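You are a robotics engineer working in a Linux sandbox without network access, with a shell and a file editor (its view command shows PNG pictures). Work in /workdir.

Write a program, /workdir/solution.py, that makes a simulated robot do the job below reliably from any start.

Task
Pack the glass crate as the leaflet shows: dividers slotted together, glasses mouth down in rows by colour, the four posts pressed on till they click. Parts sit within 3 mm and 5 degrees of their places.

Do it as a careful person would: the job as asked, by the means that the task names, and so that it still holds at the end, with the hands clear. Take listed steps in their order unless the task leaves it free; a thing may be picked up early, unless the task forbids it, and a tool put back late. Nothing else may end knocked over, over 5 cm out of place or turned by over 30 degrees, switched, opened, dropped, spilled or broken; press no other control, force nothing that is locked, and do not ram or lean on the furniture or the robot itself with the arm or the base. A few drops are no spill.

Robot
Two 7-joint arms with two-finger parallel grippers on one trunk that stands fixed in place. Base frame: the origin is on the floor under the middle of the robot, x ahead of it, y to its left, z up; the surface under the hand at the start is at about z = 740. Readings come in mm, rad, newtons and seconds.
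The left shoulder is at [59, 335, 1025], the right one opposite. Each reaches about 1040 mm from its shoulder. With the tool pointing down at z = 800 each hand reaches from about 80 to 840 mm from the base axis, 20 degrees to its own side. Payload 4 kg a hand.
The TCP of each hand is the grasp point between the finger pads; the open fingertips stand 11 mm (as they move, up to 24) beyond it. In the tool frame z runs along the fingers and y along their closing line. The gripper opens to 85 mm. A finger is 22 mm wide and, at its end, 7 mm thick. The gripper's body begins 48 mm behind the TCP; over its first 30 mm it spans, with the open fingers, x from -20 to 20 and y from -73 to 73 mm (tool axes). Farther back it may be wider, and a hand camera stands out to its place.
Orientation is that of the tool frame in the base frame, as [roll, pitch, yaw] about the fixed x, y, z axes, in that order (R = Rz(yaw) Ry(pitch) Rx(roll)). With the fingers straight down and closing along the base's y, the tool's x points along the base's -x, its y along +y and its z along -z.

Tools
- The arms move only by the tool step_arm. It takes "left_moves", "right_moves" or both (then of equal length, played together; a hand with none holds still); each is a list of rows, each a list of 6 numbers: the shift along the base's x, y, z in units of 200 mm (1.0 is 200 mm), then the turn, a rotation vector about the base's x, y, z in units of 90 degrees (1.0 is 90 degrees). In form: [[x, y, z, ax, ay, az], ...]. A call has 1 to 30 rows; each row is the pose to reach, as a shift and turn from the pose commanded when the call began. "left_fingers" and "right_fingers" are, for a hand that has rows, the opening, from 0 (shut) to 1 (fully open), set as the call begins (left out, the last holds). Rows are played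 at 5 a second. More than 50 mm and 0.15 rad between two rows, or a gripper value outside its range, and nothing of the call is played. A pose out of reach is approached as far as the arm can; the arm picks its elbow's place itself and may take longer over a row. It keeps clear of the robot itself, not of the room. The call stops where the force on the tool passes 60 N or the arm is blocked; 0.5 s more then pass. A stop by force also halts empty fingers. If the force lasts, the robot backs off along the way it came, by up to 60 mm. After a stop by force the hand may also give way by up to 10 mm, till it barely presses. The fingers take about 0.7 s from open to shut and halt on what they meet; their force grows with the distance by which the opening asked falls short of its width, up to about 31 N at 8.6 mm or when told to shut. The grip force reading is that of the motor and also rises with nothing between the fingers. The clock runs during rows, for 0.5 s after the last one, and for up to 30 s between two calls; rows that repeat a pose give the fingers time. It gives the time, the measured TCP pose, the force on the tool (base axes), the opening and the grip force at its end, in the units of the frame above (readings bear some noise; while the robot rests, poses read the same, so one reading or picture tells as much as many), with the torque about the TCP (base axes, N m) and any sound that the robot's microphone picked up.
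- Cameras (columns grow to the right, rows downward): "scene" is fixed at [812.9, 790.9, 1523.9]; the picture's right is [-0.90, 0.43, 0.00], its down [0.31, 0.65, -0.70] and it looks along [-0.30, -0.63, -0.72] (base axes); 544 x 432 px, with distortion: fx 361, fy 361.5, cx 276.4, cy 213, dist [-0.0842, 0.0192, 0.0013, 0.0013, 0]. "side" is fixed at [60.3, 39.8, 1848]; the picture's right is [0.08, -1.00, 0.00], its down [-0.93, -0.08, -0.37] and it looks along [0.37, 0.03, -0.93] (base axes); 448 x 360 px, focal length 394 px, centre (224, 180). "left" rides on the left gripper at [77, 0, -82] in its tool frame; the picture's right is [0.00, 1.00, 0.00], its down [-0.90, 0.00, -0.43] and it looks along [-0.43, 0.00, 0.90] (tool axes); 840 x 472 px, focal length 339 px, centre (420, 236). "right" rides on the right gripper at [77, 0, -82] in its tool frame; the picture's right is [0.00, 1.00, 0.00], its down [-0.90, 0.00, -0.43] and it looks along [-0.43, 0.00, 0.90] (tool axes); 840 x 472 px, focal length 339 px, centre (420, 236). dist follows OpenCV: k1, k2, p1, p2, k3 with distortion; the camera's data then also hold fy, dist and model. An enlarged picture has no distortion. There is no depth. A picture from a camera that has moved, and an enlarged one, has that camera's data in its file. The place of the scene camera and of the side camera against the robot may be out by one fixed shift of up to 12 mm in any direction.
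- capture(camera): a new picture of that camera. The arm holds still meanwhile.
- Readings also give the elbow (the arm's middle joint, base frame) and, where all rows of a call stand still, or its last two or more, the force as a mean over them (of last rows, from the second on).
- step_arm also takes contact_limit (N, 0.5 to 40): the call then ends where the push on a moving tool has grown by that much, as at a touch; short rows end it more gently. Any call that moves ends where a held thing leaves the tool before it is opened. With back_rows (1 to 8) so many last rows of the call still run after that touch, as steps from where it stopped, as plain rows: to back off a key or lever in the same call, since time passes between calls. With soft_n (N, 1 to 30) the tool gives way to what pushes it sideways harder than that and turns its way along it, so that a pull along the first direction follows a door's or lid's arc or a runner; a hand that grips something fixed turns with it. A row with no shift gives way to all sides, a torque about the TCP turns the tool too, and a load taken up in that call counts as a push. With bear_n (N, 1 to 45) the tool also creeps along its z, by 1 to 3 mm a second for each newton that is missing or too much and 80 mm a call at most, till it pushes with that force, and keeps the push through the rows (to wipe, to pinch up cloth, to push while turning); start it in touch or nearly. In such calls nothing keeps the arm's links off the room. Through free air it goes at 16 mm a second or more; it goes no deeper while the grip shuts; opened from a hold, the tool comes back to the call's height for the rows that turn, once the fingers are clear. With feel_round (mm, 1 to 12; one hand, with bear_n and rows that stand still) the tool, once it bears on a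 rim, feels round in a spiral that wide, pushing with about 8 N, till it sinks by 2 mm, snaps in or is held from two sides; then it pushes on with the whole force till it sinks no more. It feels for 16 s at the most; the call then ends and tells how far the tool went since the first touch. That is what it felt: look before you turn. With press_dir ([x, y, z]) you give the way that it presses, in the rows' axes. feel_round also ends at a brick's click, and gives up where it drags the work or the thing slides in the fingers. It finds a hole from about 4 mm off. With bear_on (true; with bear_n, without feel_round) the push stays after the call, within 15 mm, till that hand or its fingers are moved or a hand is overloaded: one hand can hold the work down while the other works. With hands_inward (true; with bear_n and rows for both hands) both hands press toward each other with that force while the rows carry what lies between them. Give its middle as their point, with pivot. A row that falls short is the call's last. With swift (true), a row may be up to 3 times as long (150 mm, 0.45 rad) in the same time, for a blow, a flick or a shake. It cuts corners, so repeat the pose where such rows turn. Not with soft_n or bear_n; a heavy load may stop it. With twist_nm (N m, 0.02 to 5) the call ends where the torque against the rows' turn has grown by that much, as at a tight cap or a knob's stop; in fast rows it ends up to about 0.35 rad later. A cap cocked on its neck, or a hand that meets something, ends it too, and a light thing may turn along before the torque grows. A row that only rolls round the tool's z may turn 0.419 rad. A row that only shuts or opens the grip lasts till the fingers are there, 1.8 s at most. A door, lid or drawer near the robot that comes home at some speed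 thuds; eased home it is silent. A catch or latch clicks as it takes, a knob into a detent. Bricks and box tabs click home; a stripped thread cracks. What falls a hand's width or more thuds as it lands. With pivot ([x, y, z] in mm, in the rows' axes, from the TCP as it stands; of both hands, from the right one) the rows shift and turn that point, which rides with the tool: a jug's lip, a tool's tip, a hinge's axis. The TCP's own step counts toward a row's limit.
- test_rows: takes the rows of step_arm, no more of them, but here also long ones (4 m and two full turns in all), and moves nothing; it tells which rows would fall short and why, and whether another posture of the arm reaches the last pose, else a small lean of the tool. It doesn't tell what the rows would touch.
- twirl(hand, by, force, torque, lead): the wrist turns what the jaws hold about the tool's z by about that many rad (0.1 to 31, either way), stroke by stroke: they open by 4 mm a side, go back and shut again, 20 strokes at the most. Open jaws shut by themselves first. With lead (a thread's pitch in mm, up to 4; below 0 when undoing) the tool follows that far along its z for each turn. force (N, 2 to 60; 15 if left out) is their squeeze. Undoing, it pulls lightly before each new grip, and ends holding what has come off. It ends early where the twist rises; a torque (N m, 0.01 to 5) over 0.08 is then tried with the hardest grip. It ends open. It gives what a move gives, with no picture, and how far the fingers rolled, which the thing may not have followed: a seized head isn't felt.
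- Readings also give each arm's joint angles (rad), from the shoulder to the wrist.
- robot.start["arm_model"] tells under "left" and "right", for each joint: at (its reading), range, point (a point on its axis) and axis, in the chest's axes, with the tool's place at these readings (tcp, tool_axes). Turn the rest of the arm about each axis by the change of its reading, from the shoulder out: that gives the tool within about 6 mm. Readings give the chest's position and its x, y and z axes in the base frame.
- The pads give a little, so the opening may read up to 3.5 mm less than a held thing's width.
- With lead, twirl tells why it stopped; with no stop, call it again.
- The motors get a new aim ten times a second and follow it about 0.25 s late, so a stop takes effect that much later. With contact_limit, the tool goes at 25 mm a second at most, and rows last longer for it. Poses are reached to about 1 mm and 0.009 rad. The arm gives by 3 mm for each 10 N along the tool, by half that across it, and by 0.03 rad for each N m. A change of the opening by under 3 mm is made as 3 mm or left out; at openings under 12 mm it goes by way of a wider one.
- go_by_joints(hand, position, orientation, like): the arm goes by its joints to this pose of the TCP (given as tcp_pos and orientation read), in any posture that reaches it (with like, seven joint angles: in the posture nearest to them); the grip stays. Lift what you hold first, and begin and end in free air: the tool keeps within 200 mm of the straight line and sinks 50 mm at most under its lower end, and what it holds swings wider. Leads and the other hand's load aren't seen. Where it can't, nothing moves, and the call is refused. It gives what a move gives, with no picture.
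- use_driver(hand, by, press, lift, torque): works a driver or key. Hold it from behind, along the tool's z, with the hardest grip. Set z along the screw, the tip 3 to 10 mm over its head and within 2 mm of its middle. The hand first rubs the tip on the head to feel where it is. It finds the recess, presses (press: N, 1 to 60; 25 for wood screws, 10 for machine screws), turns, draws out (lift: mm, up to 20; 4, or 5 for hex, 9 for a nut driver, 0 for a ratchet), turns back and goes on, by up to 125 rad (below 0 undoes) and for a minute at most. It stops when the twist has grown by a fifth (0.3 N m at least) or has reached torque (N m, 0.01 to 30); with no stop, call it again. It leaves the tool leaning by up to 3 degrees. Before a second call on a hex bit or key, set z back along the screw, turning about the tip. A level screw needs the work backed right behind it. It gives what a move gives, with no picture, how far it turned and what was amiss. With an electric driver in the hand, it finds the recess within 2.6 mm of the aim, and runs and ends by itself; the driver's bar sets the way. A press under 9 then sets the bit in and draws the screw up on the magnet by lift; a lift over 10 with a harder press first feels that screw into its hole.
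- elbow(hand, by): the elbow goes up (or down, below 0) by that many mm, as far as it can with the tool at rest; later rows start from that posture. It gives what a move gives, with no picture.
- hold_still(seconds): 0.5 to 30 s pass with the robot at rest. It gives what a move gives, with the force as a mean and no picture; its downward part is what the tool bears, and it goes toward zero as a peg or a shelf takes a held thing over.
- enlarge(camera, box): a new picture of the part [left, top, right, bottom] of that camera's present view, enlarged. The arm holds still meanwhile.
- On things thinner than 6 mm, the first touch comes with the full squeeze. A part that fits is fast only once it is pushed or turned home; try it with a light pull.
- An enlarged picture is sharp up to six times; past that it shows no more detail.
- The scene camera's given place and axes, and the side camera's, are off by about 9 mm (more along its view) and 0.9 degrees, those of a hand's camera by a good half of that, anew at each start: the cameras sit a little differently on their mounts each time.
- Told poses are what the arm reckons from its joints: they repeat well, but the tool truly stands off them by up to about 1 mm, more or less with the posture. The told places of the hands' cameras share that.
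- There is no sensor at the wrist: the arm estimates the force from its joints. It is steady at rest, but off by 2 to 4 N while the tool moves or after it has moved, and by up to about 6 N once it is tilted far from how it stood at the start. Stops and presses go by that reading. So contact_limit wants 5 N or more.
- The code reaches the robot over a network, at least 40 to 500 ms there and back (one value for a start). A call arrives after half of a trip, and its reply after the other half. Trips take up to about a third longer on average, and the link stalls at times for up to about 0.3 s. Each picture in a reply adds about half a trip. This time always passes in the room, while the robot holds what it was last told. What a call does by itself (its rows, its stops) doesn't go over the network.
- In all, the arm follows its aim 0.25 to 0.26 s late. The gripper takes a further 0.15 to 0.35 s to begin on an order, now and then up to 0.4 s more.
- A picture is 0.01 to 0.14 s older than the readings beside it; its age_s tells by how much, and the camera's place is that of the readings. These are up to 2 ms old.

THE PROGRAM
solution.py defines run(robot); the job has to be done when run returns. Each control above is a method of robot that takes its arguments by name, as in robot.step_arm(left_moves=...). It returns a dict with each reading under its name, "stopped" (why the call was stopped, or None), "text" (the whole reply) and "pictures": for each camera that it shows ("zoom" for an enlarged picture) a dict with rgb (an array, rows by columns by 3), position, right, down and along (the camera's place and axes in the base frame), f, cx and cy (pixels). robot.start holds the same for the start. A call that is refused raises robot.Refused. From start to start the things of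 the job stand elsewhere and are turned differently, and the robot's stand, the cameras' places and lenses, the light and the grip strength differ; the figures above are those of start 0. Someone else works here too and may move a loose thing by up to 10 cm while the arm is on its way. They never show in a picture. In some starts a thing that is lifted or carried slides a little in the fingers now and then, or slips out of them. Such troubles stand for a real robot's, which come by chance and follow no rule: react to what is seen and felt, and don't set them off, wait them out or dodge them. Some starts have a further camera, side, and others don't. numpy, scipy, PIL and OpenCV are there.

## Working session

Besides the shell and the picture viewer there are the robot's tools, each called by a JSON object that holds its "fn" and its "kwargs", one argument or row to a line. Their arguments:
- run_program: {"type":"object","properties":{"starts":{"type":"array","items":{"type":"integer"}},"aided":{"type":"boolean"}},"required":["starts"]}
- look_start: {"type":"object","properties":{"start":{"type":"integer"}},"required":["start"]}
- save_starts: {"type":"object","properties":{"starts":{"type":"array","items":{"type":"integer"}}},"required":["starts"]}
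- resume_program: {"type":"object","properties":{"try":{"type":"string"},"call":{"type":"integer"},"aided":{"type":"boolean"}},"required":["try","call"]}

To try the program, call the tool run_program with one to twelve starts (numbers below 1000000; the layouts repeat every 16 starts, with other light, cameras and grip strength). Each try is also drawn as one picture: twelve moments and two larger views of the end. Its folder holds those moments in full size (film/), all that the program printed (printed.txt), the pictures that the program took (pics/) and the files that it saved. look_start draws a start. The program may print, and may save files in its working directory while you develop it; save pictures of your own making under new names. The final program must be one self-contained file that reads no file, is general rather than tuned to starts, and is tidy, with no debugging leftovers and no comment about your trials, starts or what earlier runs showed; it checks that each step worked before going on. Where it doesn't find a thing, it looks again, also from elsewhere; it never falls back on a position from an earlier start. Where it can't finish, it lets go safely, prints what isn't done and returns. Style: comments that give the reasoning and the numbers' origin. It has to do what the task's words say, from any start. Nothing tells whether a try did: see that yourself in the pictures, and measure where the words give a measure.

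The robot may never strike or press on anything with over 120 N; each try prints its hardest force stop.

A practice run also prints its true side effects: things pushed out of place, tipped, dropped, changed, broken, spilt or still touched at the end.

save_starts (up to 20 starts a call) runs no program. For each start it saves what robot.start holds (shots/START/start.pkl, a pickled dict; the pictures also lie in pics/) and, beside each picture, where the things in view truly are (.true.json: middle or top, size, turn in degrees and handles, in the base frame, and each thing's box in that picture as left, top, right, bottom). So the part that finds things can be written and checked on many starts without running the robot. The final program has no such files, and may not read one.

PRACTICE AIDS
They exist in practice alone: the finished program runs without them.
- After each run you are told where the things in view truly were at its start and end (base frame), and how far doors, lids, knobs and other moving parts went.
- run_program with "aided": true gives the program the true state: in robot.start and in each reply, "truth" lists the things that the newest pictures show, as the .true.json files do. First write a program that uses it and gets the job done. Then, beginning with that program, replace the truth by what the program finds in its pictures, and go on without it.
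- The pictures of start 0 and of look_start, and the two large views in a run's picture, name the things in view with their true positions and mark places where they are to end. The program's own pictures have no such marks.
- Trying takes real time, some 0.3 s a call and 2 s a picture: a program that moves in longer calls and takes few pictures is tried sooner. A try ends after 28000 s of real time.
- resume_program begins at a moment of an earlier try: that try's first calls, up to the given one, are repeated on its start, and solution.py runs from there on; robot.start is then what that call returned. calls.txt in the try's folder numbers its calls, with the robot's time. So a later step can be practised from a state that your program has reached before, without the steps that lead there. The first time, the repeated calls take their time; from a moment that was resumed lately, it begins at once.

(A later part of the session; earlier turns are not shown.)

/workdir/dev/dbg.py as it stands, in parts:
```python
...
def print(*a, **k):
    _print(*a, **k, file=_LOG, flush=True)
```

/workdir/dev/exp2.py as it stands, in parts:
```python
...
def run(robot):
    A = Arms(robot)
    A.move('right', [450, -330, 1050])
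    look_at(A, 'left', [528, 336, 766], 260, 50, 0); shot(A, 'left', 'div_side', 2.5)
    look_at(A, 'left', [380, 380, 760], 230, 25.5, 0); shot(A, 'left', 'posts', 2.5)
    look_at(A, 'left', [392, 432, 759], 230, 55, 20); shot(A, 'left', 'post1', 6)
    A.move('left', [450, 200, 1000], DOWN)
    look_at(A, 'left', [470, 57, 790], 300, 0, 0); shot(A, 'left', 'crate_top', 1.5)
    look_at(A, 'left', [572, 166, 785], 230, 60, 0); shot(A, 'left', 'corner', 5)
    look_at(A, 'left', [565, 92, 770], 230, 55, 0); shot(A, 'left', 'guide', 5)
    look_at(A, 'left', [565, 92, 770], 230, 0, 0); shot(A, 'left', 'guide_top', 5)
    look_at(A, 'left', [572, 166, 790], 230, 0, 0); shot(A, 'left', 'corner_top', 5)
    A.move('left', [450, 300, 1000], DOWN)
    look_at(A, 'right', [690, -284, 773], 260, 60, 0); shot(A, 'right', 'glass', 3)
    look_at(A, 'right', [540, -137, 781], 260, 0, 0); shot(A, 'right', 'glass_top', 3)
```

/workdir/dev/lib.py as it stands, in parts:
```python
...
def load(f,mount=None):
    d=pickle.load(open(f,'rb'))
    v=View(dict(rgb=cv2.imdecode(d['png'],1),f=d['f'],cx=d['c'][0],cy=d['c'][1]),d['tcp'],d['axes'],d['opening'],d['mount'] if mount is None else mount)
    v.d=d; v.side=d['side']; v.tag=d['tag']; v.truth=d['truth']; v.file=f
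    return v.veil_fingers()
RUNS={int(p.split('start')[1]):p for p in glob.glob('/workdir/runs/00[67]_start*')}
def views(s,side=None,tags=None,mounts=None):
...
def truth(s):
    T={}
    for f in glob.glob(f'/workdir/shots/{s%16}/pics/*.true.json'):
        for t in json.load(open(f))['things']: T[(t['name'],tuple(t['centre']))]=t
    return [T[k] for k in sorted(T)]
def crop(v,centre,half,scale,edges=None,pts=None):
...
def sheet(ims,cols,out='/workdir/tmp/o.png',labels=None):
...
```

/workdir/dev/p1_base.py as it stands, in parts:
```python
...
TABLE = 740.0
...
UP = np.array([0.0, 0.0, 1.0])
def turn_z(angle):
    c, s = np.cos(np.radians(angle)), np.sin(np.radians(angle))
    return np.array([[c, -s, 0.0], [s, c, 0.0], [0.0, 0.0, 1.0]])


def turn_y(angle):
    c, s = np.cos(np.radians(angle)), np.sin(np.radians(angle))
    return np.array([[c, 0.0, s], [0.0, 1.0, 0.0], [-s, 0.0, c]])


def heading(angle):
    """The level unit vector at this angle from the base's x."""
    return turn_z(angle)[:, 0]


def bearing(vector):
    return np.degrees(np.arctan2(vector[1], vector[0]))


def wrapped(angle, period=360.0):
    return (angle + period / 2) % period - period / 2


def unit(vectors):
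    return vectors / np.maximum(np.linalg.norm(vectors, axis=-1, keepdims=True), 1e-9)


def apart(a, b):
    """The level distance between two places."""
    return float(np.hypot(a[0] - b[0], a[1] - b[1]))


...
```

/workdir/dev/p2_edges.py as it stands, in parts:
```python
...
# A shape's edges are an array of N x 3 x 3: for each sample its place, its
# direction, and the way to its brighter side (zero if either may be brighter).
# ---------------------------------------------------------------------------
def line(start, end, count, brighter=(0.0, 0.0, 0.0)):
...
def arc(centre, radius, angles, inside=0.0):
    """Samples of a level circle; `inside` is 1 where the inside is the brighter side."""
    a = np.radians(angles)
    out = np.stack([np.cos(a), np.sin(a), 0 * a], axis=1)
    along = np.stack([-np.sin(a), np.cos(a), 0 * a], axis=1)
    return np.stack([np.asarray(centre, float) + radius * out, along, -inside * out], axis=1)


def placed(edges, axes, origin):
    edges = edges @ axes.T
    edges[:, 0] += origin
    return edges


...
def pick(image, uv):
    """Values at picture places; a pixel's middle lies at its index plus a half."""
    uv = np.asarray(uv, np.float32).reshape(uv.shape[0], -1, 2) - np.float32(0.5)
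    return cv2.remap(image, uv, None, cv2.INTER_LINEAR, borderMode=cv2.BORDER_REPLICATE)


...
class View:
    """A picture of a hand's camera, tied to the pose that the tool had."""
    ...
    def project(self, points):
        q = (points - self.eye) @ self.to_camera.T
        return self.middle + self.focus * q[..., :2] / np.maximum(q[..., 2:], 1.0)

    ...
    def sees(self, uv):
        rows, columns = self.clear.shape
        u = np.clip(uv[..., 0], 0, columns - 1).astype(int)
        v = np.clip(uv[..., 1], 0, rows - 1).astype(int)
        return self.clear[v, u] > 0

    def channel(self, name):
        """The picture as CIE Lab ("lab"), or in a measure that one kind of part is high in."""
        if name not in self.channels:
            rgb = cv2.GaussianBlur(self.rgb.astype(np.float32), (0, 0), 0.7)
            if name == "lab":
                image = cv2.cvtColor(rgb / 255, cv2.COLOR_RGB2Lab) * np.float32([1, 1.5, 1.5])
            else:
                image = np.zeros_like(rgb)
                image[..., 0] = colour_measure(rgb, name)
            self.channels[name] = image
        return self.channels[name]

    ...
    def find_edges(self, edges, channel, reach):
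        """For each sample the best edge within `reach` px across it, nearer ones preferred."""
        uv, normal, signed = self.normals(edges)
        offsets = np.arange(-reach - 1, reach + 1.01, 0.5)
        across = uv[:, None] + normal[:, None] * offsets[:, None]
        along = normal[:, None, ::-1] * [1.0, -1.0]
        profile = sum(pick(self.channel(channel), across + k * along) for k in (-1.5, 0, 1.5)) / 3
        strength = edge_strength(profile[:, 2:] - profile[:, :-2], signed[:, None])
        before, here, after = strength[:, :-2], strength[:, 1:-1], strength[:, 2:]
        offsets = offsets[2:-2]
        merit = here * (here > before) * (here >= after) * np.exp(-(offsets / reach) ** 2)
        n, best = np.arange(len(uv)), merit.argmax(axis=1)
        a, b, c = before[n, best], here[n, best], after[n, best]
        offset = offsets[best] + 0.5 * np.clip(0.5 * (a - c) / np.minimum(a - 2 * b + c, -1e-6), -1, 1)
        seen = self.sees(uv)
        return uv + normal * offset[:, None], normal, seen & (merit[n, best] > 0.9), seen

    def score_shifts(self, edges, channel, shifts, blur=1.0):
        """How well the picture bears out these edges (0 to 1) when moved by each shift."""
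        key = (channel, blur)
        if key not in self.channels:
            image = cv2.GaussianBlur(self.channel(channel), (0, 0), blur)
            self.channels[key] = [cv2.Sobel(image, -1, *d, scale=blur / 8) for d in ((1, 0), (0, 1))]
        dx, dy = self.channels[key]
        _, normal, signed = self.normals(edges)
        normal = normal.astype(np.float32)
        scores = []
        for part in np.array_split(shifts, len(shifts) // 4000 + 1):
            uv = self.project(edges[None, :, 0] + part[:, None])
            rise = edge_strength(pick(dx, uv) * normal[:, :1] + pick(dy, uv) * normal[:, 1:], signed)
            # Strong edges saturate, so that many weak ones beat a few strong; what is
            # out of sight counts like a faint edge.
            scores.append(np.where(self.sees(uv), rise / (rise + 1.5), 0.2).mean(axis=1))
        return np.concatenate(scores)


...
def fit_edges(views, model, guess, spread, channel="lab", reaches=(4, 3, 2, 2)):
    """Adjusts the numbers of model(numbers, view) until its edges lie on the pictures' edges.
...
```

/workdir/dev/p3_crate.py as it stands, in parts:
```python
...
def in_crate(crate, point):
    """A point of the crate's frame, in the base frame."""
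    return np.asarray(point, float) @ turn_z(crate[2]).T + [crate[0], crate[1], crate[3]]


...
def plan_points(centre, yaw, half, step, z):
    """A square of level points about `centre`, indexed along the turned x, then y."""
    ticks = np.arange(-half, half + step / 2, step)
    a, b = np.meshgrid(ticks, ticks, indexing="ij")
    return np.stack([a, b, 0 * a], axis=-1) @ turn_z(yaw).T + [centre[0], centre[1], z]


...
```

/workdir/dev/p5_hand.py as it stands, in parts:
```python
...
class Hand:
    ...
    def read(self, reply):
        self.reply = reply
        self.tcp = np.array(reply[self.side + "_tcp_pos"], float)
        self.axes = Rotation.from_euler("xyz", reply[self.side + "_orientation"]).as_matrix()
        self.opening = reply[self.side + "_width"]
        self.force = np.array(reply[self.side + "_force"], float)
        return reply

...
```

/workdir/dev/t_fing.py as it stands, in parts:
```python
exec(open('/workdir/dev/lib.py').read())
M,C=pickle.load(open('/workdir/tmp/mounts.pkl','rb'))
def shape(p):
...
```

```bash
cd /workdir && cat > dev/t_meas.py <<'EOF'
exec(open('/workdir/dev/lib.py').read())
M,C=pickle.load(open('/workdir/tmp/mounts.pkl','rb'))
def old(n,side='left'):
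    d=pickle.load(open(f'runs/003_start0/{n}.pkl','rb')); return View(d['pic'],d['pose'][0],d['pose'][1],85,M[0,side])
def rect(v,o,a,b,ra,rb,sc,gain=1.0,tick=5):
    A=np.arange(ra[0],ra[1],1/sc);B=np.arange(rb[1],rb[0],-1/sc)
    P=np.array(o)+A[None,:,None]*np.array(a)+B[:,None,None]*np.array(b)
    im=np.ascontiguousarray(np.clip(pick(v.rgb,v.project(P))*float(gain),0,255).astype(np.uint8))
    for t in range(int(np.ceil(ra[0])),int(ra[1])+1):
        x=int((t-ra[0])*sc); cv2.line(im,(x,im.shape[0]),(x,im.shape[0]-(10 if t%tick==0 else 4)),(255,255,0),1)
        if t%tick==0: cv2.putText(im,str(t),(x-8,im.shape[0]-12),0,0.33,(255,255,0),1)
    for t in range(int(np.ceil(rb[0])),int(rb[1])+1):
        y=int((rb[1]-t)*sc); cv2.line(im,(0,y),(10 if t%tick==0 else 4,y),(255,255,0),1)
        if t%tick==0: cv2.putText(im,str(t),(12,y+3),0,0.33,(255,255,0),1)
    return im
if __name__=='__main__':
    c=C[0,'left']; R=turn_z(c[2]); X,Y=R[:,0],R[:,1]; o=in_crate(c,(0,0,0))
    ims=[rect(old('guide_top'),o+UP*46.3,X,Y,(80,110),(12,52),12,1.6),
         rect(old('guide'),o+X*95.1,Y,UP,(12,52),(-4,52),9,1.8),
         rect(old('corner'),o+X*105.8,Y,UP,(85,125),(30,65),10,1.6)]
    sheet(ims,3)
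EOF
python3 dev/t_meas.py
```

```text
(no output)
```

View /workdir/tmp/o.png

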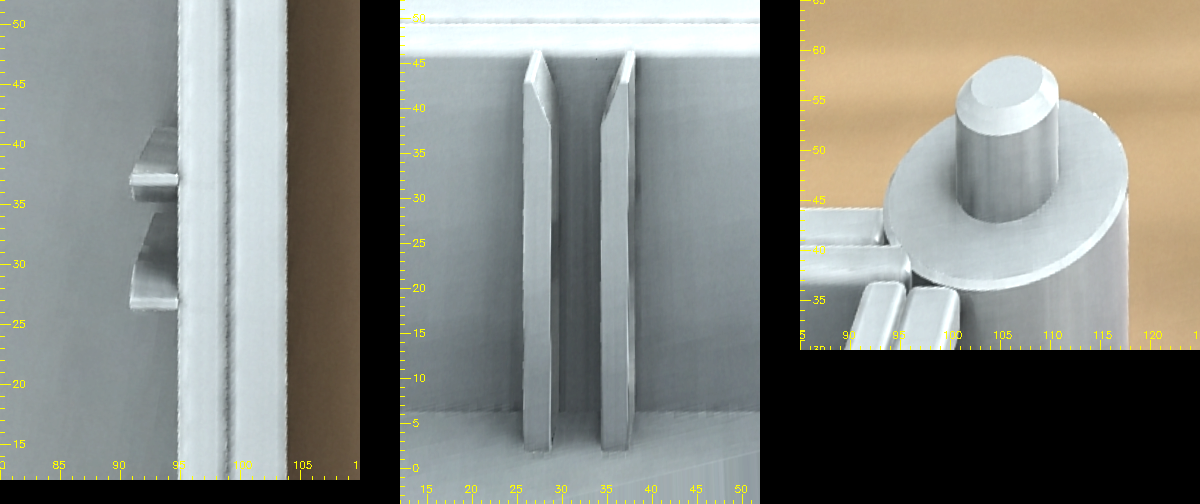

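```bash
cd /workdir && cat > dev/t_meas2.py <<'EOF'
__name__='x'
exec(open('/workdir/dev/t_meas.py').read())
v=old('div_side')
ims=[rect(v,np.array([418-2,344,748.]),heading(86),UP,(-105,105),(-6,44),5.5,1.0,10),
     rect(v,np.array([583-2,332,748.]),heading(86),UP,(-105,105),(-6,44),5.5,2.5,10)]
g=old('glass','right')
a=rect(g,np.array([690,-284,740.]),heading(90),UP,(-35,35),(-20,85),3,1.3,10)
b=rect(old('posts'),np.array([392,432,759.]),heading(108),heading(198),(-35,35),(-25,25),6,1.0,5)
c=rect(old('glass_top','right'),np.array([540,-137,814.]),heading(0),heading(90),(-35,35),(-35,35),4.5,1.0,5)
h=max(i.shape[0] for i in(a,b,c)); ims.append(np.hstack([np.pad(i,((0,h-i.shape[0]),(0,0),(0,0))) for i in(a,b,c)]))
sheet(ims,1)
EOF
python3 dev/t_meas2.py
```

```text
(no output)
```

View /workdir/tmp/o.png

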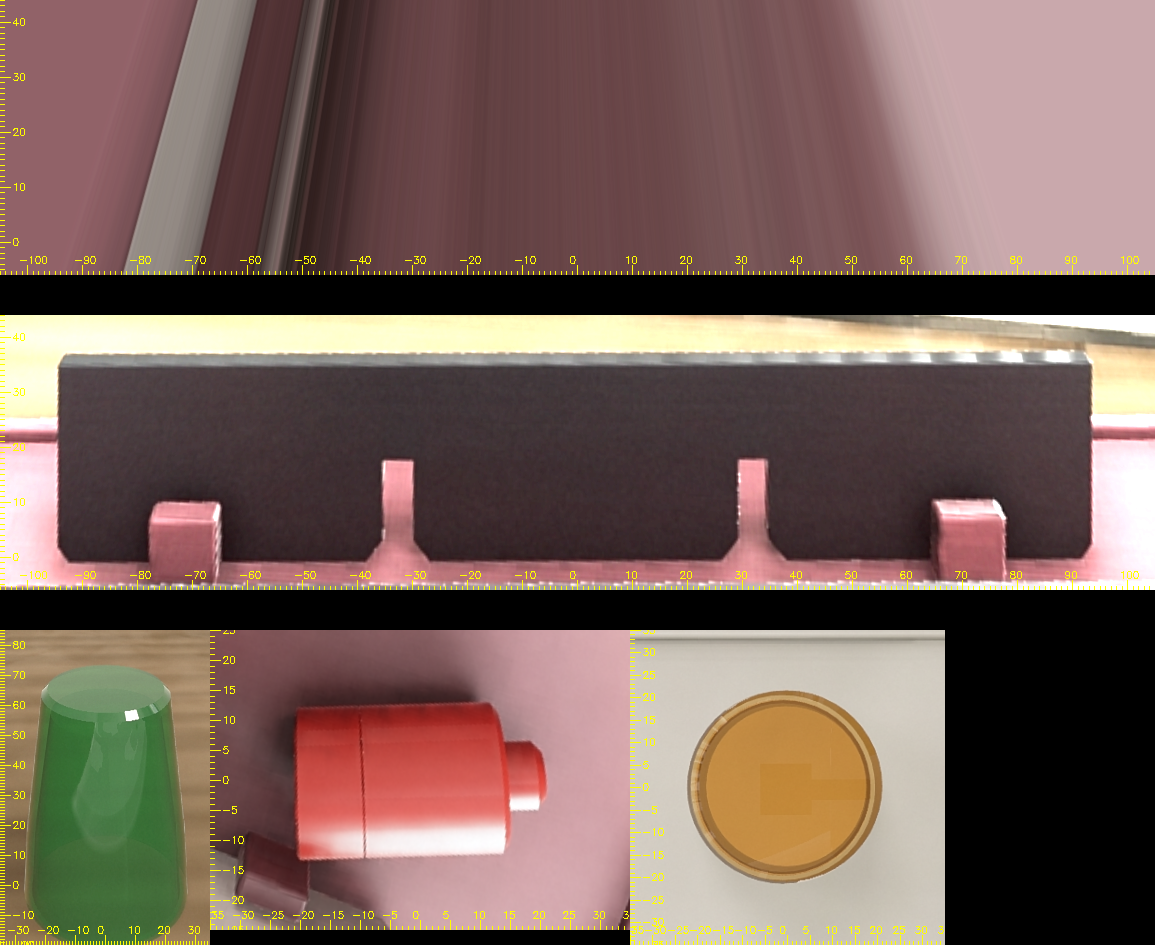

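```bash
cd /workdir && cat > dev/t_col.py <<'EOF'
exec(open('/workdir/dev/lib.py').read())
M,C=pickle.load(open('/workdir/tmp/mounts.pkl','rb'))
ims=[]
for s in (0,1,3,5,8,10):
    for side,c in(('right',(540,-270)),('left',(460,380))):
        V=views(s,side,('survey',),M)
        z=810 if side=='right' else 762
        P=plan_points(c,0,330 if side=='right' else 330,2.0,z)[::-1,::-1]
        P=P[:,55:-55]
        for v in V:
            uv=v.project(P); ims.append(pick(v.rgb,uv)*v.sees(uv)[...,None])
sheet(ims[:18],6)
EOF
python3 dev/t_col.py
```

```text
(no output)
```

View /workdir/tmp/o.png

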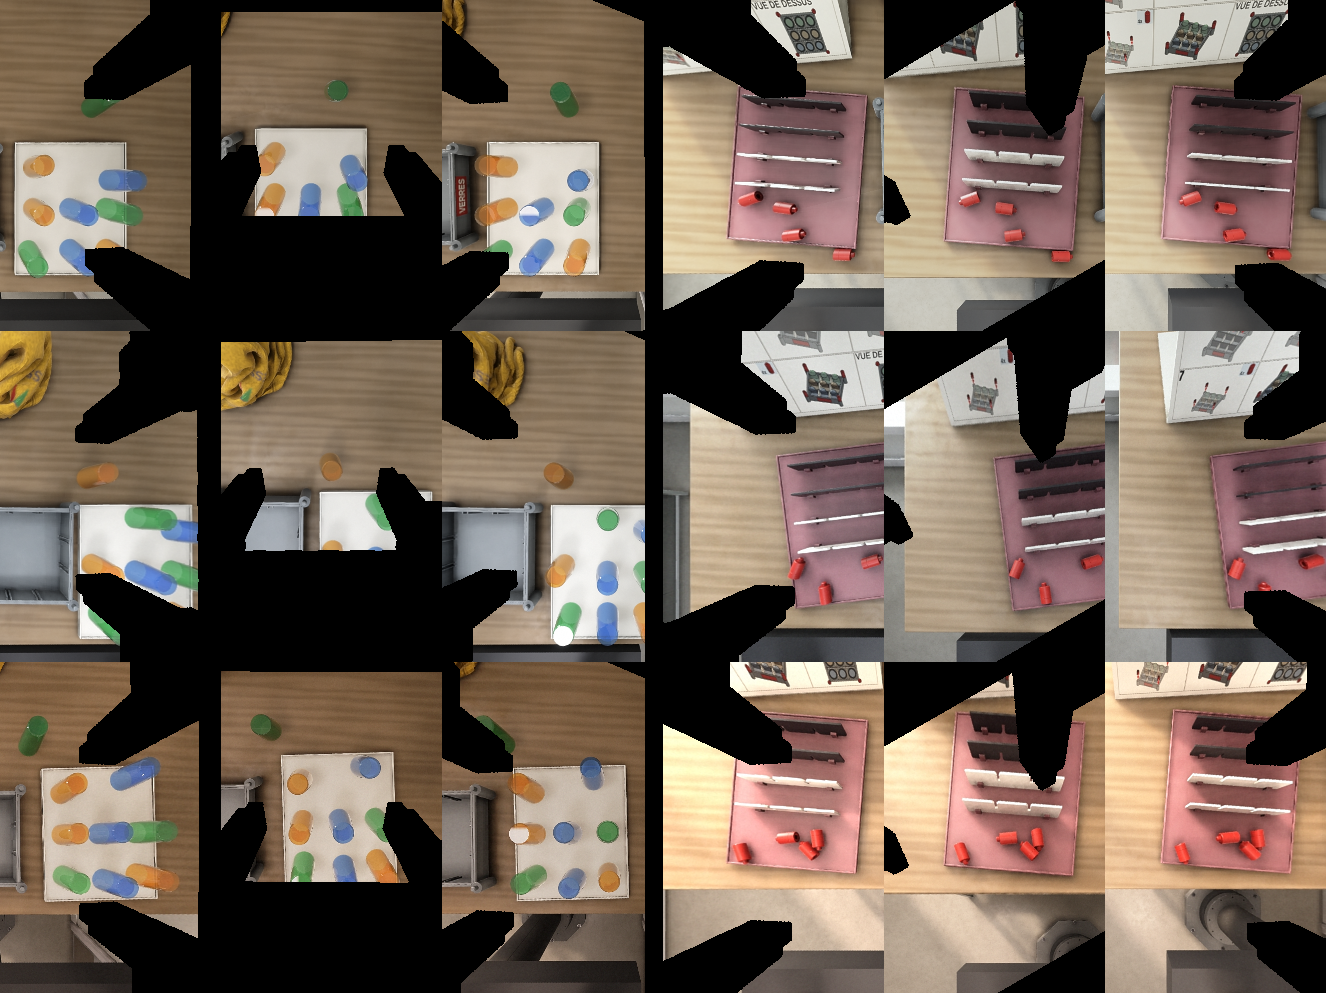

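```bash
cd /workdir && cat > dev/t_g.py <<'EOF'
exec(open('/workdir/dev/lib.py').read())
M,C=pickle.load(open('/workdir/tmp/mounts.pkl','rb'))
ims=[]
for s in (0,1,8):
    T=[t for t in truth(s) if t['name'].endswith('glass')]
    for v in views(s,'right',('near',),M)[:4]:
        t=min(T,key=lambda t:apart(t['centre'],v.eye+50*heading(v.d['yaw'])))
        c=np.array(t['centre']); 
        ims.append(crop(v,c+[0,0,15],60,2.5,np.concatenate([arc(c+[0,0,31],21.2,np.arange(0,360,30)),arc(c-[0,0,33],27,np.arange(0,360,30))])))
sheet(ims,4)
EOF
python3 dev/t_g.py
```

```text
(no output)
```

View /workdir/tmp/o.png

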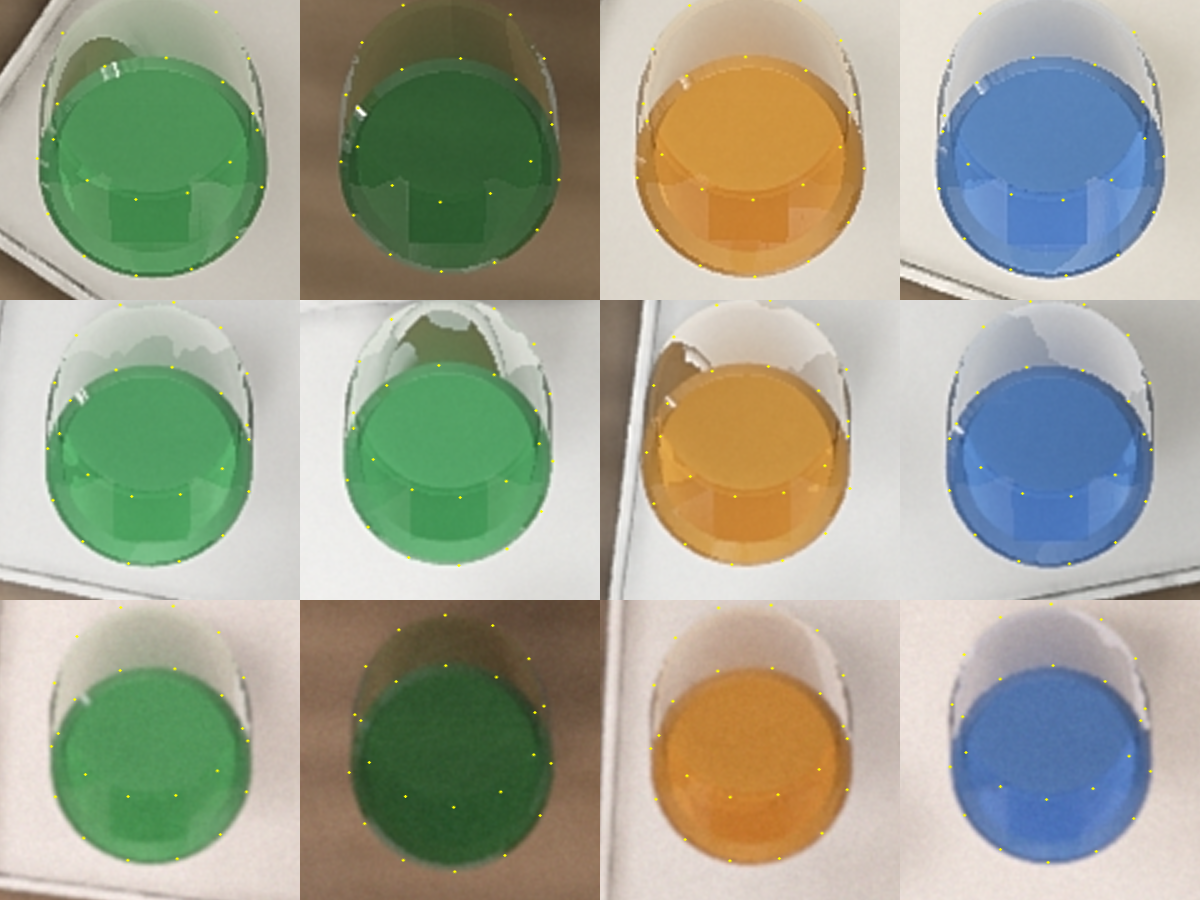

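```bash
cd /workdir && cat > dev/t_g2.py <<'EOF'
exec(open('/workdir/dev/lib.py').read())
M,C=pickle.load(open('/workdir/tmp/mounts.pkl','rb'))
R=[]
for s in sorted(RUNS):
    T=[t for t in truth(s) if t['name'].endswith('glass')]
    for v in views(s,'right',('near',),M):
        t=min(T,key=lambda t:apart(t['centre'],v.eye+50*heading(v.d['yaw'])))
        c=np.array(t['centre'])
        x,q=fit_edges([v],lambda x,v:arc((x[0],x[1],c[2]+31.5),x[2],np.arange(0,360,6)),[c[0],c[1],21.2],[3,3,3],reaches=(3,2,2))
        # profile of edge strength by radius
        rr=np.arange(16,24,0.25); a=np.radians(np.arange(0,360,5))
        P=np.stack([x[0]+rr[:,None]*np.cos(a),x[1]+rr[:,None]*np.sin(a),c[2]+31.5+0*a*rr[:,None]],-1)
        prof=pick(v.channel('lab'),v.project(P)); g=np.median(np.linalg.norm(np.gradient(prof,axis=0),axis=-1),axis=1)
        d=(x[:2]-c[:2]); R.append((*(d@turn_z(v.d['yaw'])[:2,:2]),x[2],q,*g))
R=np.array(R); print(R[:,:4].mean(0),R[:,:4].std(0)); print(np.c_[rr,R[:,4:].mean(0)].T); print(np.sort(R[:,2])); print(np.sort(R[:,3]))
# colours
for name in('green glass','orange glass','blue glass'):
  for foot in(740,748):
    X=[]
    for s in sorted(RUNS):
        V=views(s,'right',('survey',),M)
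        for t in truth(s):
            if t['name']==name and t['foot_top_z'][0]==foot:
                for v in V:
                    uv=v.project(arc(np.array(t['centre'])+[0,0,33],12,np.arange(0,360,30))[:,0])
                    if v.sees(uv).all():
                        l=np.log(np.median(pick(v.rgb,uv)[:,0],0)+8.); X.append((l[0]-l[1],l[1]-l[2],l.mean()))
    if X: print(name,foot,len(X),np.percentile(X,[2,10,50,90,98],axis=0).T.ravel())
EOF
python3 dev/t_g2.py
```

```text
[-0.13 -0.05 21.2   0.99] [0.57 0.46 0.14 0.05]
[[16.   16.25 16.5  16.75 17.   17.25 17.5  17.75 18.   18.25 18.5  18.75 19.   19.25 19.5  19.75 20.   20.25 20.5  20.75 21.   21.25 21.5  21.75 22.   22.25 22.5  22.75 23.   23.25 23.5  23.75]
 [ 0.5   0.55  0.66  0.69  0.65  0.58  0.57  0.63  0.74  0.92  1.06  1.15  1.26  1.46  1.71  2.09  2.62  3.4   4.5   5.87  7.06  7.57  6.93  5.36  3.69  2.33  1.41  0.87  0.56  0.38  0.31  0.32]]
[20.29 20.98 21.01 21.04 21.08 21.08 21.08 21.08 21.09 21.1  21.1  21.11 21.11 21.12 21.13 21.13 21.14 21.16 21.16 21.16 21.17 21.18 21.18 21.19 21.19 21.19 21.19 21.2  21.2  21.21 21.21 21.21 21.22
 21.22 21.22 21.22 21.22 21.23 21.23 21.23 21.23 21.24 21.24 21.24 21.24 21.25 21.25 21.26 21.27 21.27 21.27 21.27 21.27 21.28 21.29 21.29 21.3  21.3  21.3  21.3  21.31 21.31 21.31 21.31 21.31 21.32
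 21.32 21.33 21.34 21.35]
[0.63 0.88 0.9  0.95 0.97 0.97 0.97 0.98 0.98 0.98 0.98 0.98 0.98 0.98 0.98 0.98 0.98 1.   1.   1.   1.   1.   1.   1.   1.   1.   1.   1.   1.   1.   1.   1.   1.   1.   1.   1.   1.   1.   1.
 1.   1.   1.   1.   1.   1.   1.   1.   1.   1.   1.   1.   1.   1.   1.   1.   1.   1.   1.   1.   1.   1.   1.   1.   1.   1.   1.   1.   1.   1.   1.  ]
green glass 740 16 [-0.58 -0.53 -0.36 -0.29 -0.27  0.37  0.39  0.49  0.52  0.57  4.27  4.29  4.35  4.62  4.67]
green glass 748 68 [-0.69 -0.56 -0.45 -0.36 -0.1   0.13  0.4   0.47  0.55  0.67  4.41  4.56  4.73  4.97  5.38]
orange glass 740 17 [0.13 0.36 0.43 0.49 0.52 0.13 0.42 0.56 0.68 0.71 4.39 4.56 4.68 4.82 5.25]
orange glass 748 71 [0.11 0.26 0.39 0.5  0.53 0.19 0.52 0.65 0.8  0.91 4.61 4.66 4.85 5.15 5.34]
blue glass 740 12 [-0.3  -0.25 -0.19 -0.13 -0.13 -0.4  -0.39 -0.26 -0.22 -0.2   4.31  4.33  4.52  4.63  4.65]
blue glass 748 80 [-0.36 -0.3  -0.24 -0.18 -0.02 -0.49 -0.45 -0.35 -0.26 -0.08  4.65  4.77  4.92  5.14  5.35]
```

```bash
cd /workdir && python3 - <<'EOF'
s=open('dev/p2_edges.py').read()
s=s.replace('''# direction, and the way to its brighter side (zero if either may be brighter).''','''# direction (zero if it is hidden), and the way to its brighter side (zero if
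# either may be brighter).''')
s=s.replace('''        """The picture as CIE Lab ("lab"), or in a measure that one kind of part is high in."""
        if name not in self.channels:
            rgb = cv2.GaussianBlur(self.rgb.astype(np.float32), (0, 0), 0.7)
            if name == "lab":
                image = cv2.cvtColor(rgb / 255, cv2.COLOR_RGB2Lab) * np.float32([1, 1.5, 1.5])
            else:
                image = np.zeros_like(rgb)
                image[..., 0] = colour_measure(rgb, name)
''','''        """The picture as CIE Lab ("lab"), or as the logarithms of red over green and of green
        over blue ("hue"), which shade doesn't change; 50 of those make a factor of e."""
        if name not in self.channels:
            rgb = cv2.GaussianBlur(self.rgb.astype(np.float32), (0, 0), 0.7)
            if name == "lab":
                image = cv2.cvtColor(rgb / 255, cv2.COLOR_RGB2Lab) * np.float32([1, 1.5, 1.5])
            else:
                image = np.ascontiguousarray(-50 * np.diff(np.log(rgb + 8), axis=-1))
''')
s=s.replace('''        seen = self.sees(uv)
        return uv + normal''','''        seen = self.sees(uv) & edges[:, 1].any(axis=1)
        return uv + normal''')
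s=s.replace('''        dx, dy = self.channels[key]
        _, normal''','''        dx, dy = self.channels[key]
        edges = edges[edges[:, 1].any(axis=1)]
        _, normal''')
open('dev/p2_edges.py','w').write(s)
EOF
cat > dev/p4_parts.py <<'EOF'
# ---------------------------------------------------------------------------
# The parts: their shapes, and finding them
#
# A part's own z is up when it is packed, and its origin the middle of its foot.
# The measures were taken from close pictures.
# ---------------------------------------------------------------------------
TRAY = TABLE + 8.0          # the floor of both trays
DIVIDER_LENGTH, DIVIDER_THICKNESS, DIVIDER_HEIGHT = 188.0, 4.0, 36.0
GLASS_MOUTH, GLASS_BASE, GLASS_RIM_AT, GLASS_HEIGHT = 27.0, 21.2, 64.5, 66.0    # radii, heights
POST_RADIUS, POST_BODY, PIN_RADIUS, POST_HEIGHT = 11.0, 32.0, 5.0, 41.0


def cone_outline(eye, low, high, count):
    """The outline of a cone about z between two (height, radius) rings, as seen from `eye`:
    its two sides, and each ring where a face that is seen meets one that isn't."""
    slope = (high[1] - low[1]) / (high[0] - low[0])
    facing = (low[1] + slope * (eye[2] - low[0])) / max(np.hypot(eye[0], eye[1]), 1e-6)
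    half = np.degrees(np.arccos(np.clip(facing, -1, 1)))     # of the mantle that is seen
    parts = []
    for angle in bearing(eye) + np.array([-half, half]):
        out = heading(angle)
        side = line(low[1] * out + low[0] * UP, high[1] * out + high[0] * UP, count + 2, -out)[1:-1]
        side[:, 1] *= abs(facing) < 1
        parts.append(side)
    angles = np.linspace(0, 360, 2 * count, endpoint=False)
    on_seen_mantle = np.abs(wrapped(angles - bearing(eye))) < half
    for (height, radius), end_seen, inward in ((low, eye[2] < low[0], 1), (high, eye[2] > high[0], -1)):
        ring = arc(height * UP, radius, angles, 1.0)
        ring[:, 2, 2] = inward
        ring[:, 1] *= (on_seen_mantle != end_seen)[:, None]
        parts.append(ring)
    return np.concatenate(parts)


def unsigned(edges):
    return edges * np.array([1.0, 1.0, 0.0])[:, None]


def glass_base_shape(eye):
    """The thick base shows as a strongly coloured disc, whatever lies behind it."""
    return arc(GLASS_RIM_AT * UP, GLASS_BASE, np.arange(0, 360, 7.5))


def glass_shape(eye):
    outline = cone_outline(eye, (0.0, GLASS_MOUTH), (GLASS_RIM_AT, GLASS_BASE), 16)[:-32]
    return np.concatenate([glass_base_shape(eye), unsigned(outline)])


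def post_shape(eye):
    """Both tops are bevelled by about 1.5 mm."""
    body = cone_outline(eye, (0.0, POST_RADIUS), (POST_BODY - 1.0, POST_RADIUS), 12)
    pin = cone_outline(eye, (POST_BODY, PIN_RADIUS), (POST_HEIGHT - 1.0, PIN_RADIUS), 6)
    for edges, radius, low, high in ((pin, POST_RADIUS, 0.0, POST_BODY), (body, PIN_RADIUS, POST_BODY, POST_HEIGHT)):
        # Where one lies before or behind the other there is red on both sides.
        ray = edges[:, None, 0] + unit(eye - edges[:, None, 0]) * np.arange(-44.0, 45.0)[:, None]
        inside = (np.hypot(ray[..., 0], ray[..., 1]) < radius) & (ray[..., 2] > low) & (ray[..., 2] < high)
        edges[inside.any(axis=1), 1] = 0
    return np.concatenate([body, pin])


def divider_shape(eye):
    """The top's outline, and the foot and ends of the face that is seen."""
    x, y, z = DIVIDER_LENGTH / 2, DIVIDER_THICKNESS / 2, DIVIDER_HEIGHT
    near = np.copysign(y, eye[1])
    face = np.concatenate([line((4 - x, near, 0), (x - 4, near, 0), 20)]
                          + [line((end, near, 4), (end, near, z - 2), 6) for end in (-x, x)])
    face[:, 1] *= abs(eye[1]) > 0.08 * np.linalg.norm(eye)
    return np.concatenate([line((2 - x, side, z), (x - 2, side, z), 40) for side in (-y, y)]
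                          + [line((end, -1, z), (end, 1, z), 6) for end in (-x, x)] + [face])


class Part:
    """A divider, glass or post: what it is, and its origin and axes in some frame."""

    def __init__(self, kind, colour, origin, axes):
        self.kind, self.colour = kind, colour
        self.origin, self.axes = np.array(origin, float), axes
        self.share = 0.0

    def at(self, point):
        return self.origin + np.asarray(point, float) @ self.axes.T

    def moved(self, origin, axes=None):
        return Part(self.kind, self.colour, origin, self.axes if axes is None else axes)

    @property
    def middle(self):
        return self.at(UP * {"divider": DIVIDER_HEIGHT, "glass": GLASS_HEIGHT, "post": POST_BODY}[self.kind] / 2)

    @property
    def lean(self):
        return float(np.degrees(np.arccos(np.clip(self.axes[2, 2], -1, 1))))

    def edges(self, view, shape=None):
        shape = shape or {"divider": divider_shape, "glass": glass_shape, "post": post_shape}[self.kind]
        return placed(shape((view.eye - self.origin) @ self.axes), self.axes, self.origin)

    def nudged(self, numbers, frame):
        """Shifted, and turned about its middle, by six numbers in the axes of `frame`."""
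        turn = Rotation.from_rotvec(frame @ numbers[3:], degrees=True).as_matrix()
        return self.moved(self.middle + frame @ numbers[:3] + turn @ (self.origin - self.middle), turn @ self.axes)

    def fitted(self, views, spread, frame=np.eye(3), shape=None, reaches=(4, 3, 2, 2)):
        """The part moved onto the pictures' edges; its `share` tells how well it lies on them."""
        numbers, share = fit_edges(views, lambda x, view: unsigned(self.nudged(x, frame).edges(view, shape)),
                                   np.zeros(6), spread, reaches=reaches)
        part = self.nudged(numbers, frame)
        part.share = share
        return part


def lying_axes(angle):
    """Of a post on its side, with its pin toward this angle."""
    return turn_z(angle) @ turn_y(90.0)


def peaks(score, floor, spacing):
    """The indices of the local highs of a map that are above `floor`, best first."""
    highs = cv2.dilate(score, cv2.getStructuringElement(cv2.MORPH_ELLIPSE, (2 * spacing + 1,) * 2))
    found = np.argwhere((score >= highs) & (score > floor))
    return [tuple(i) for i in found[np.argsort(-score[tuple(found.T)])]]


def hue_at(views, points):
    """The median hue at these points over the pictures that show them."""
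    seen = [pick(view.channel("hue"), uv)[:, 0][view.sees(uv)]
            for view in views for uv in [view.project(points)]]
    seen = np.concatenate(seen)
    return np.median(seen, axis=0) if len(seen) else np.zeros(2)


def glass_colour(views, glass):
    """Measured hues: green (-22, 24), orange (20, 31), blue (-12, -17); grey is near (0, 0)
    and the table near (12, 14). The strongest picture counts, as glare whitens the base."""
    points = glass.at(arc(GLASS_HEIGHT * UP, 13.0, np.arange(0, 360, 30))[:, 0])
    hue = max((hue_at([view], points) for view in views), key=np.linalg.norm)
    names = {"green": (-22.0, 24.0), "orange": (20.0, 31.0), "blue": (-12.0, -17.0)}
    name = min(names, key=lambda n: np.linalg.norm(hue - names[n]))
    return name if np.linalg.norm(hue - names[name]) < 0.7 * np.linalg.norm(names[name]) else None


def find_glasses(views, centre, span, feet=(TABLE, TRAY)):
    """Upturned glasses by the ring of their base, which is a circle in a level plan."""
    step, angles = 1.5, np.radians(np.arange(0, 360, 15))
    ring = np.stack([np.cos(angles), np.sin(angles)], axis=1)
    candidates = []
    for foot in feet:
        points = plan_points(centre, 0.0, span + 25, step, foot + GLASS_RIM_AT)
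        total, count = 0.0, 0.0
        for view in views:
            uv = view.project(points)
            plan, seen = cv2.GaussianBlur(pick(view.channel("lab"), uv), (0, 0), 0.7), view.sees(uv)
            dx, dy = np.gradient(plan, axis=(0, 1))
            for c, s in ring[:len(ring) // 2].astype(np.float32):
                # An edge along the ring counts for it, one across it against.
                rise = np.linalg.norm(c * dx + s * dy, axis=-1) - np.linalg.norm(c * dy - s * dx, axis=-1)
                rise = np.where(seen, rise / (np.abs(rise) + 1.5), 0)
                for way in (1, -1):
                    shift = tuple(np.round(-way * GLASS_BASE / step * np.array([c, s])).astype(int))
                    total = total + np.roll(rise, shift, (0, 1))
                    count = count + np.roll(seen, shift, (0, 1))
        inner = (slice(16, -16),) * 2
        score = (total / np.maximum(count + 0.15 * len(ring), len(ring)))[inner].astype(np.float32)
        candidates += [(score[i], points[inner][i] - GLASS_RIM_AT * UP) for i in peaks(score, 0.25, 8)[:30]]
    glasses = []
    for score, origin in sorted(candidates, key=lambda c: -c[0]):
        if all(apart(origin, other.origin) > 44 for other in glasses):
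            glass = Part("glass", None, origin, np.eye(3))
            glass = glass.fitted(views, (3, 3, 2, 0.01, 0.01, 0.01), shape=glass_base_shape, reaches=(3, 2))
            glass.colour = glass_colour(views, glass)
            glass.score = score
            if glass.colour and glass.share > 0.6:
                glasses.append(glass)
    return glasses


def find_dividers(views, centre, span, colour, foot=TRAY):
    """Upright dividers, best first. Seen from a camera, a divider is a band that is lighter
    (or darker) than the tray, from the far edge of its top to the near edge of its foot."""
    step, sign = 1.5, (1.0 if colour == "white" else -1.0)
    length = int(DIVIDER_LENGTH / step)
    candidates = []
    for yaw in np.arange(0.0, 180.0, 1.5):
        across = heading(yaw + 90)
        points = plan_points(centre, yaw, span + 95, (3 * step, step), foot)
        total, count = 0.0, 0.0
        for view in views:
            toward = np.sign((view.eye - points) @ across)[..., None] * across
            both = 1.0
            for offset, way in ((DIVIDER_HEIGHT * UP - 2 * toward, 1), (2 * toward, -1)):
                uv = view.project(points + offset)
                rise = np.gradient(pick(view.channel("lab")[..., 0], uv), axis=1) * (toward @ across) * way * sign
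                both = both * np.where(view.sees(uv), np.maximum(rise, 0) / (np.abs(rise) + 1.5), np.nan)
            total, count = total + np.nan_to_num(np.sqrt(both)), count + ~np.isnan(both)
        score = cv2.blur((total / np.maximum(count, 1)).astype(np.float32), (1, length // 3), borderType=cv2.BORDER_CONSTANT)
        candidates += [(score[i], points[i], yaw) for i in peaks(score, 0.25, 6)[:4]]
    dividers = []
    for score, origin, yaw in sorted(candidates, key=lambda c: -c[0]):
        if all(abs((origin - other.origin) @ other.axes[:, 1]) > 25 or apart(origin, other.origin) > 190 for other in dividers):
            divider = Part("divider", colour, origin, turn_z(yaw))
            divider.score = score
            dividers.append(divider)
    return dividers


def post_gap(a, b):
    """The distance between the axes of two posts' bodies; at 22 mm they touch side to side."""
    along = np.linspace(POST_RADIUS - 2, POST_BODY - POST_RADIUS + 2, 5)[:, None] * UP
    return np.linalg.norm(a.at(along)[:, None] - b.at(along), axis=-1).min()


def find_posts(views, centre, span, feet=(TABLE, TRAY)):
    """Posts, lying or standing, best first. Only places that are red from all sides can hold
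    one: posts measure 45 and more, the pink tray and orange glasses up to 27."""
    points = plan_points(centre, 0.0, span, 1.5, np.mean(feet) + POST_RADIUS + 2)
    red, count = 0.0, 0.0
    for view in views:
        uv = view.project(points)
        red, count = red + view.sees(uv) * (pick(view.channel("hue"), uv)[..., 0] > 33), count + view.sees(uv)
    solid = cv2.blur((red / np.maximum(count, 1)).astype(np.float32), (9, 9)) > 0.66
    patches, labels = cv2.connectedComponents(solid.astype(np.uint8))
    candidates = []
    for patch in range(1, patches):
        places = points[labels == patch] * [1, 1, 0]
        if not 4 < len(places) < 2500:
            continue
        middle = places.mean(axis=0)
        for foot in feet:
            poses = [Part("post", "red", middle + foot * UP, np.eye(3))]
            poses += [Part("post", "red", middle + (foot + POST_RADIUS) * UP - POST_BODY / 2 * heading(a), lying_axes(a))
                      for a in np.arange(0, 360, 12)]
            for pose in poses:
                scores = np.mean([view.score_shifts(pose.edges(view), "hue", places - middle) for view in views], axis=0)
                for i in np.argsort(-scores)[:1 + len(places) // 100]:
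                    candidates.append((scores[i], pose.moved(pose.origin + places[i] - middle)))
    posts = []
    for score, post in sorted(candidates, key=lambda c: -c[0]):
        if score > 0.3 and all(post_gap(post, other) > 18 for other in posts):
            turn = (0.01, 0.01, 0.01) if post.lean < 45 else (0.5, 0.5, 8)
            post = post.fitted(views, (2, 2, 1, *turn), reaches=(3, 2))
            post.score = score
            posts.append(post)
    return posts


EOF
python3 - <<'EOF'
s=open('/workdir/dev/p3_crate.py').read()
s=s.replace('''    ticks = np.arange(-half, half + step / 2, step)
    a, b = np.meshgrid(ticks, ticks, indexing="ij")''','''    a, b = np.meshgrid(*(np.arange(-half, half + s / 2, s) for s in np.broadcast_to(step, 2)), indexing="ij")''')
open('/workdir/dev/p3_crate.py','w').write(s)
EOF
cat > dev/t_find.py <<'EOF'
exec(open('/workdir/dev/lib.py').read())
M,C=pickle.load(open('/workdir/tmp/mounts.pkl','rb'))
what=sys.argv[1]
for s in (map(int,sys.argv[2:]) if sys.argv[2:] else sorted(RUNS)):
    T=truth(s); t0=time.time()
    if what=='g':
        G=find_glasses(views(s,'right',('survey',),M),(570,-230),380)
        tr=[t for t in T if t['name'].endswith('glass')]; out=[];err=[];ok=[]
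        for g in G:
            t=min(tr,key=lambda t:apart(t['centre'],g.origin)); e=g.middle-t['centre']
            if np.linalg.norm(e)>10 or g.colour not in t['name']: out.append(('FALSE',g.origin,g.colour,round(g.score,2),round(g.share,2)))
            else: err.append(e); ok.append((g.score,g.share))
        print(s,len(err),'/',len(tr),np.abs(err).max(0),np.min(ok,0),out,'%.1fs'%(time.time()-t0))
    if what=='d':
        V=views(s,'left',('survey',),M)
        for col in('white','black'):
            D=find_dividers(V,(530,350),220,col); tr=[t for t in T if t['name']==col+' divider']
            o=[]
            for d in D[:3]:
                t=min(tr,key=lambda t:apart(t['centre'],d.origin)); o.append('%.2f %s %.1f'%(d.score,((d.middle-t['centre'])@d.axes)[:2],wrapped(bearing(d.axes[:,0])-t['yaw'],180)))
            print(s,col,o,'%.1fs'%(time.time()-t0))
    if what=='p':
        V=views(s,'left',('survey',),M)
        P=find_posts(V,(400,380),330); tr=[t for t in T if t['name'].endswith('post')]
        print(s,'%.1fs'%(time.time()-t0))
        for p in P:
            m=p.at(UP*20.5); t=min(tr,key=lambda t:apart(t['centre'],m))
            print('   ',m,'lean %.0f head %.0f score %.2f share %.2f'%(p.lean,bearing(p.axes[:,2]),p.score,p.share),(t['centre'],t['yaw'],t['tilt']) if apart(t['centre'],m)<15 else '')
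EOF
python3 dev/t_find.py g
```

```text
0 9 / 9 [2.33 0.85 5.84] [0.64 0.76] [('FALSE', array([ 374.97, -255.31,  751.82]), 'orange', np.float32(0.64), np.float64(0.71))] 1.6s
1 6 / 9 [2.65 1.09 2.31] [0.64 0.64] [('FALSE', array([ 308.46, -307.44,  747.44]), 'green', np.float32(0.63), np.float64(0.98)), ('FALSE', array([ 308.38, -452.62,  746.84]), 'orange', np.float32(0.45), np.float64(0.8)), ('FALSE', array([ 304.17, -249.02,  741.05]), 'green', np.float32(0.39), np.float64(0.6)), ('FALSE', array([ 391.11, -452.47,  747.37]), 'green', np.float32(0.38), np.float64(0.64))] 1.6s
2 9 / 9 [0.6  0.48 1.91] [0.59 0.78] [('FALSE', array([865.83,  25.11, 740.59]), 'orange', np.float32(0.42), np.float64(0.64))] 1.6s
3 9 / 9 [0.86 0.56 1.01] [0.69 0.82] [('FALSE', array([865.75, -33.53, 746.17]), 'orange', np.float32(0.38), np.float64(0.65)), ('FALSE', array([502.31, 106.72, 740.16]), 'orange', np.float32(0.32), np.float64(0.73))] 1.6s
4 9 / 9 [1.18 0.52 2.6 ] [0.63 0.6 ] [('FALSE', array([868.26,   9.72, 747.27]), 'orange', np.float32(0.42), np.float64(0.65))] 1.5s
5 9 / 9 [3.11 1.97 7.32] [0.65 0.71] [('FALSE', array([ 377.92, -217.23,  747.5 ]), 'blue', np.float32(0.56), np.float64(0.73)), ('FALSE', array([858.59,  65.96, 737.72]), 'orange', np.float32(0.44), np.float64(0.62))] 1.3s
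6 9 / 9 [0.9  0.75 3.03] [0.59 0.81] [] 1.4s
7 9 / 9 [0.64 1.12 1.38] [0.7  0.84] [('FALSE', array([951.92, -62.1 , 748.61]), 'orange', np.float32(0.28), np.float64(0.65))] 1.5s
8 9 / 9 [0.78 0.73 6.52] [0.62 0.81] [('FALSE', array([903.9 , -72.36, 748.51]), 'orange', np.float32(0.28), np.float64(0.65))] 1.6s
9 9 / 9 [0.77 1.6  1.76] [0.64 0.85] [] 1.5s
10 9 / 9 [0.96 1.27 1.73] [0.67 0.8 ] [('FALSE', array([ 359.74, -178.21,  748.11]), 'blue', np.float32(0.52), np.float64(0.66))] 1.5s
11 9 / 9 [3.61 2.19 6.49] [0.65 0.83] [('FALSE', array([834.85,  67.36, 740.21]), 'orange', np.float32(0.36), np.float64(0.65))] 1.8s
13 9 / 9 [1.04 0.94 1.22] [0.7  0.85] [('FALSE', array([874.27,  10.44, 739.6 ]), 'orange', np.float32(0.4), np.float64(0.78)), ('FALSE', array([861.27,  55.31, 748.7 ]), 'orange', np.float32(0.29), np.float64(0.62))] 1.6s
14 9 / 9 [2.3  1.51 6.86] [0.57 0.73] [] 1.7s
```

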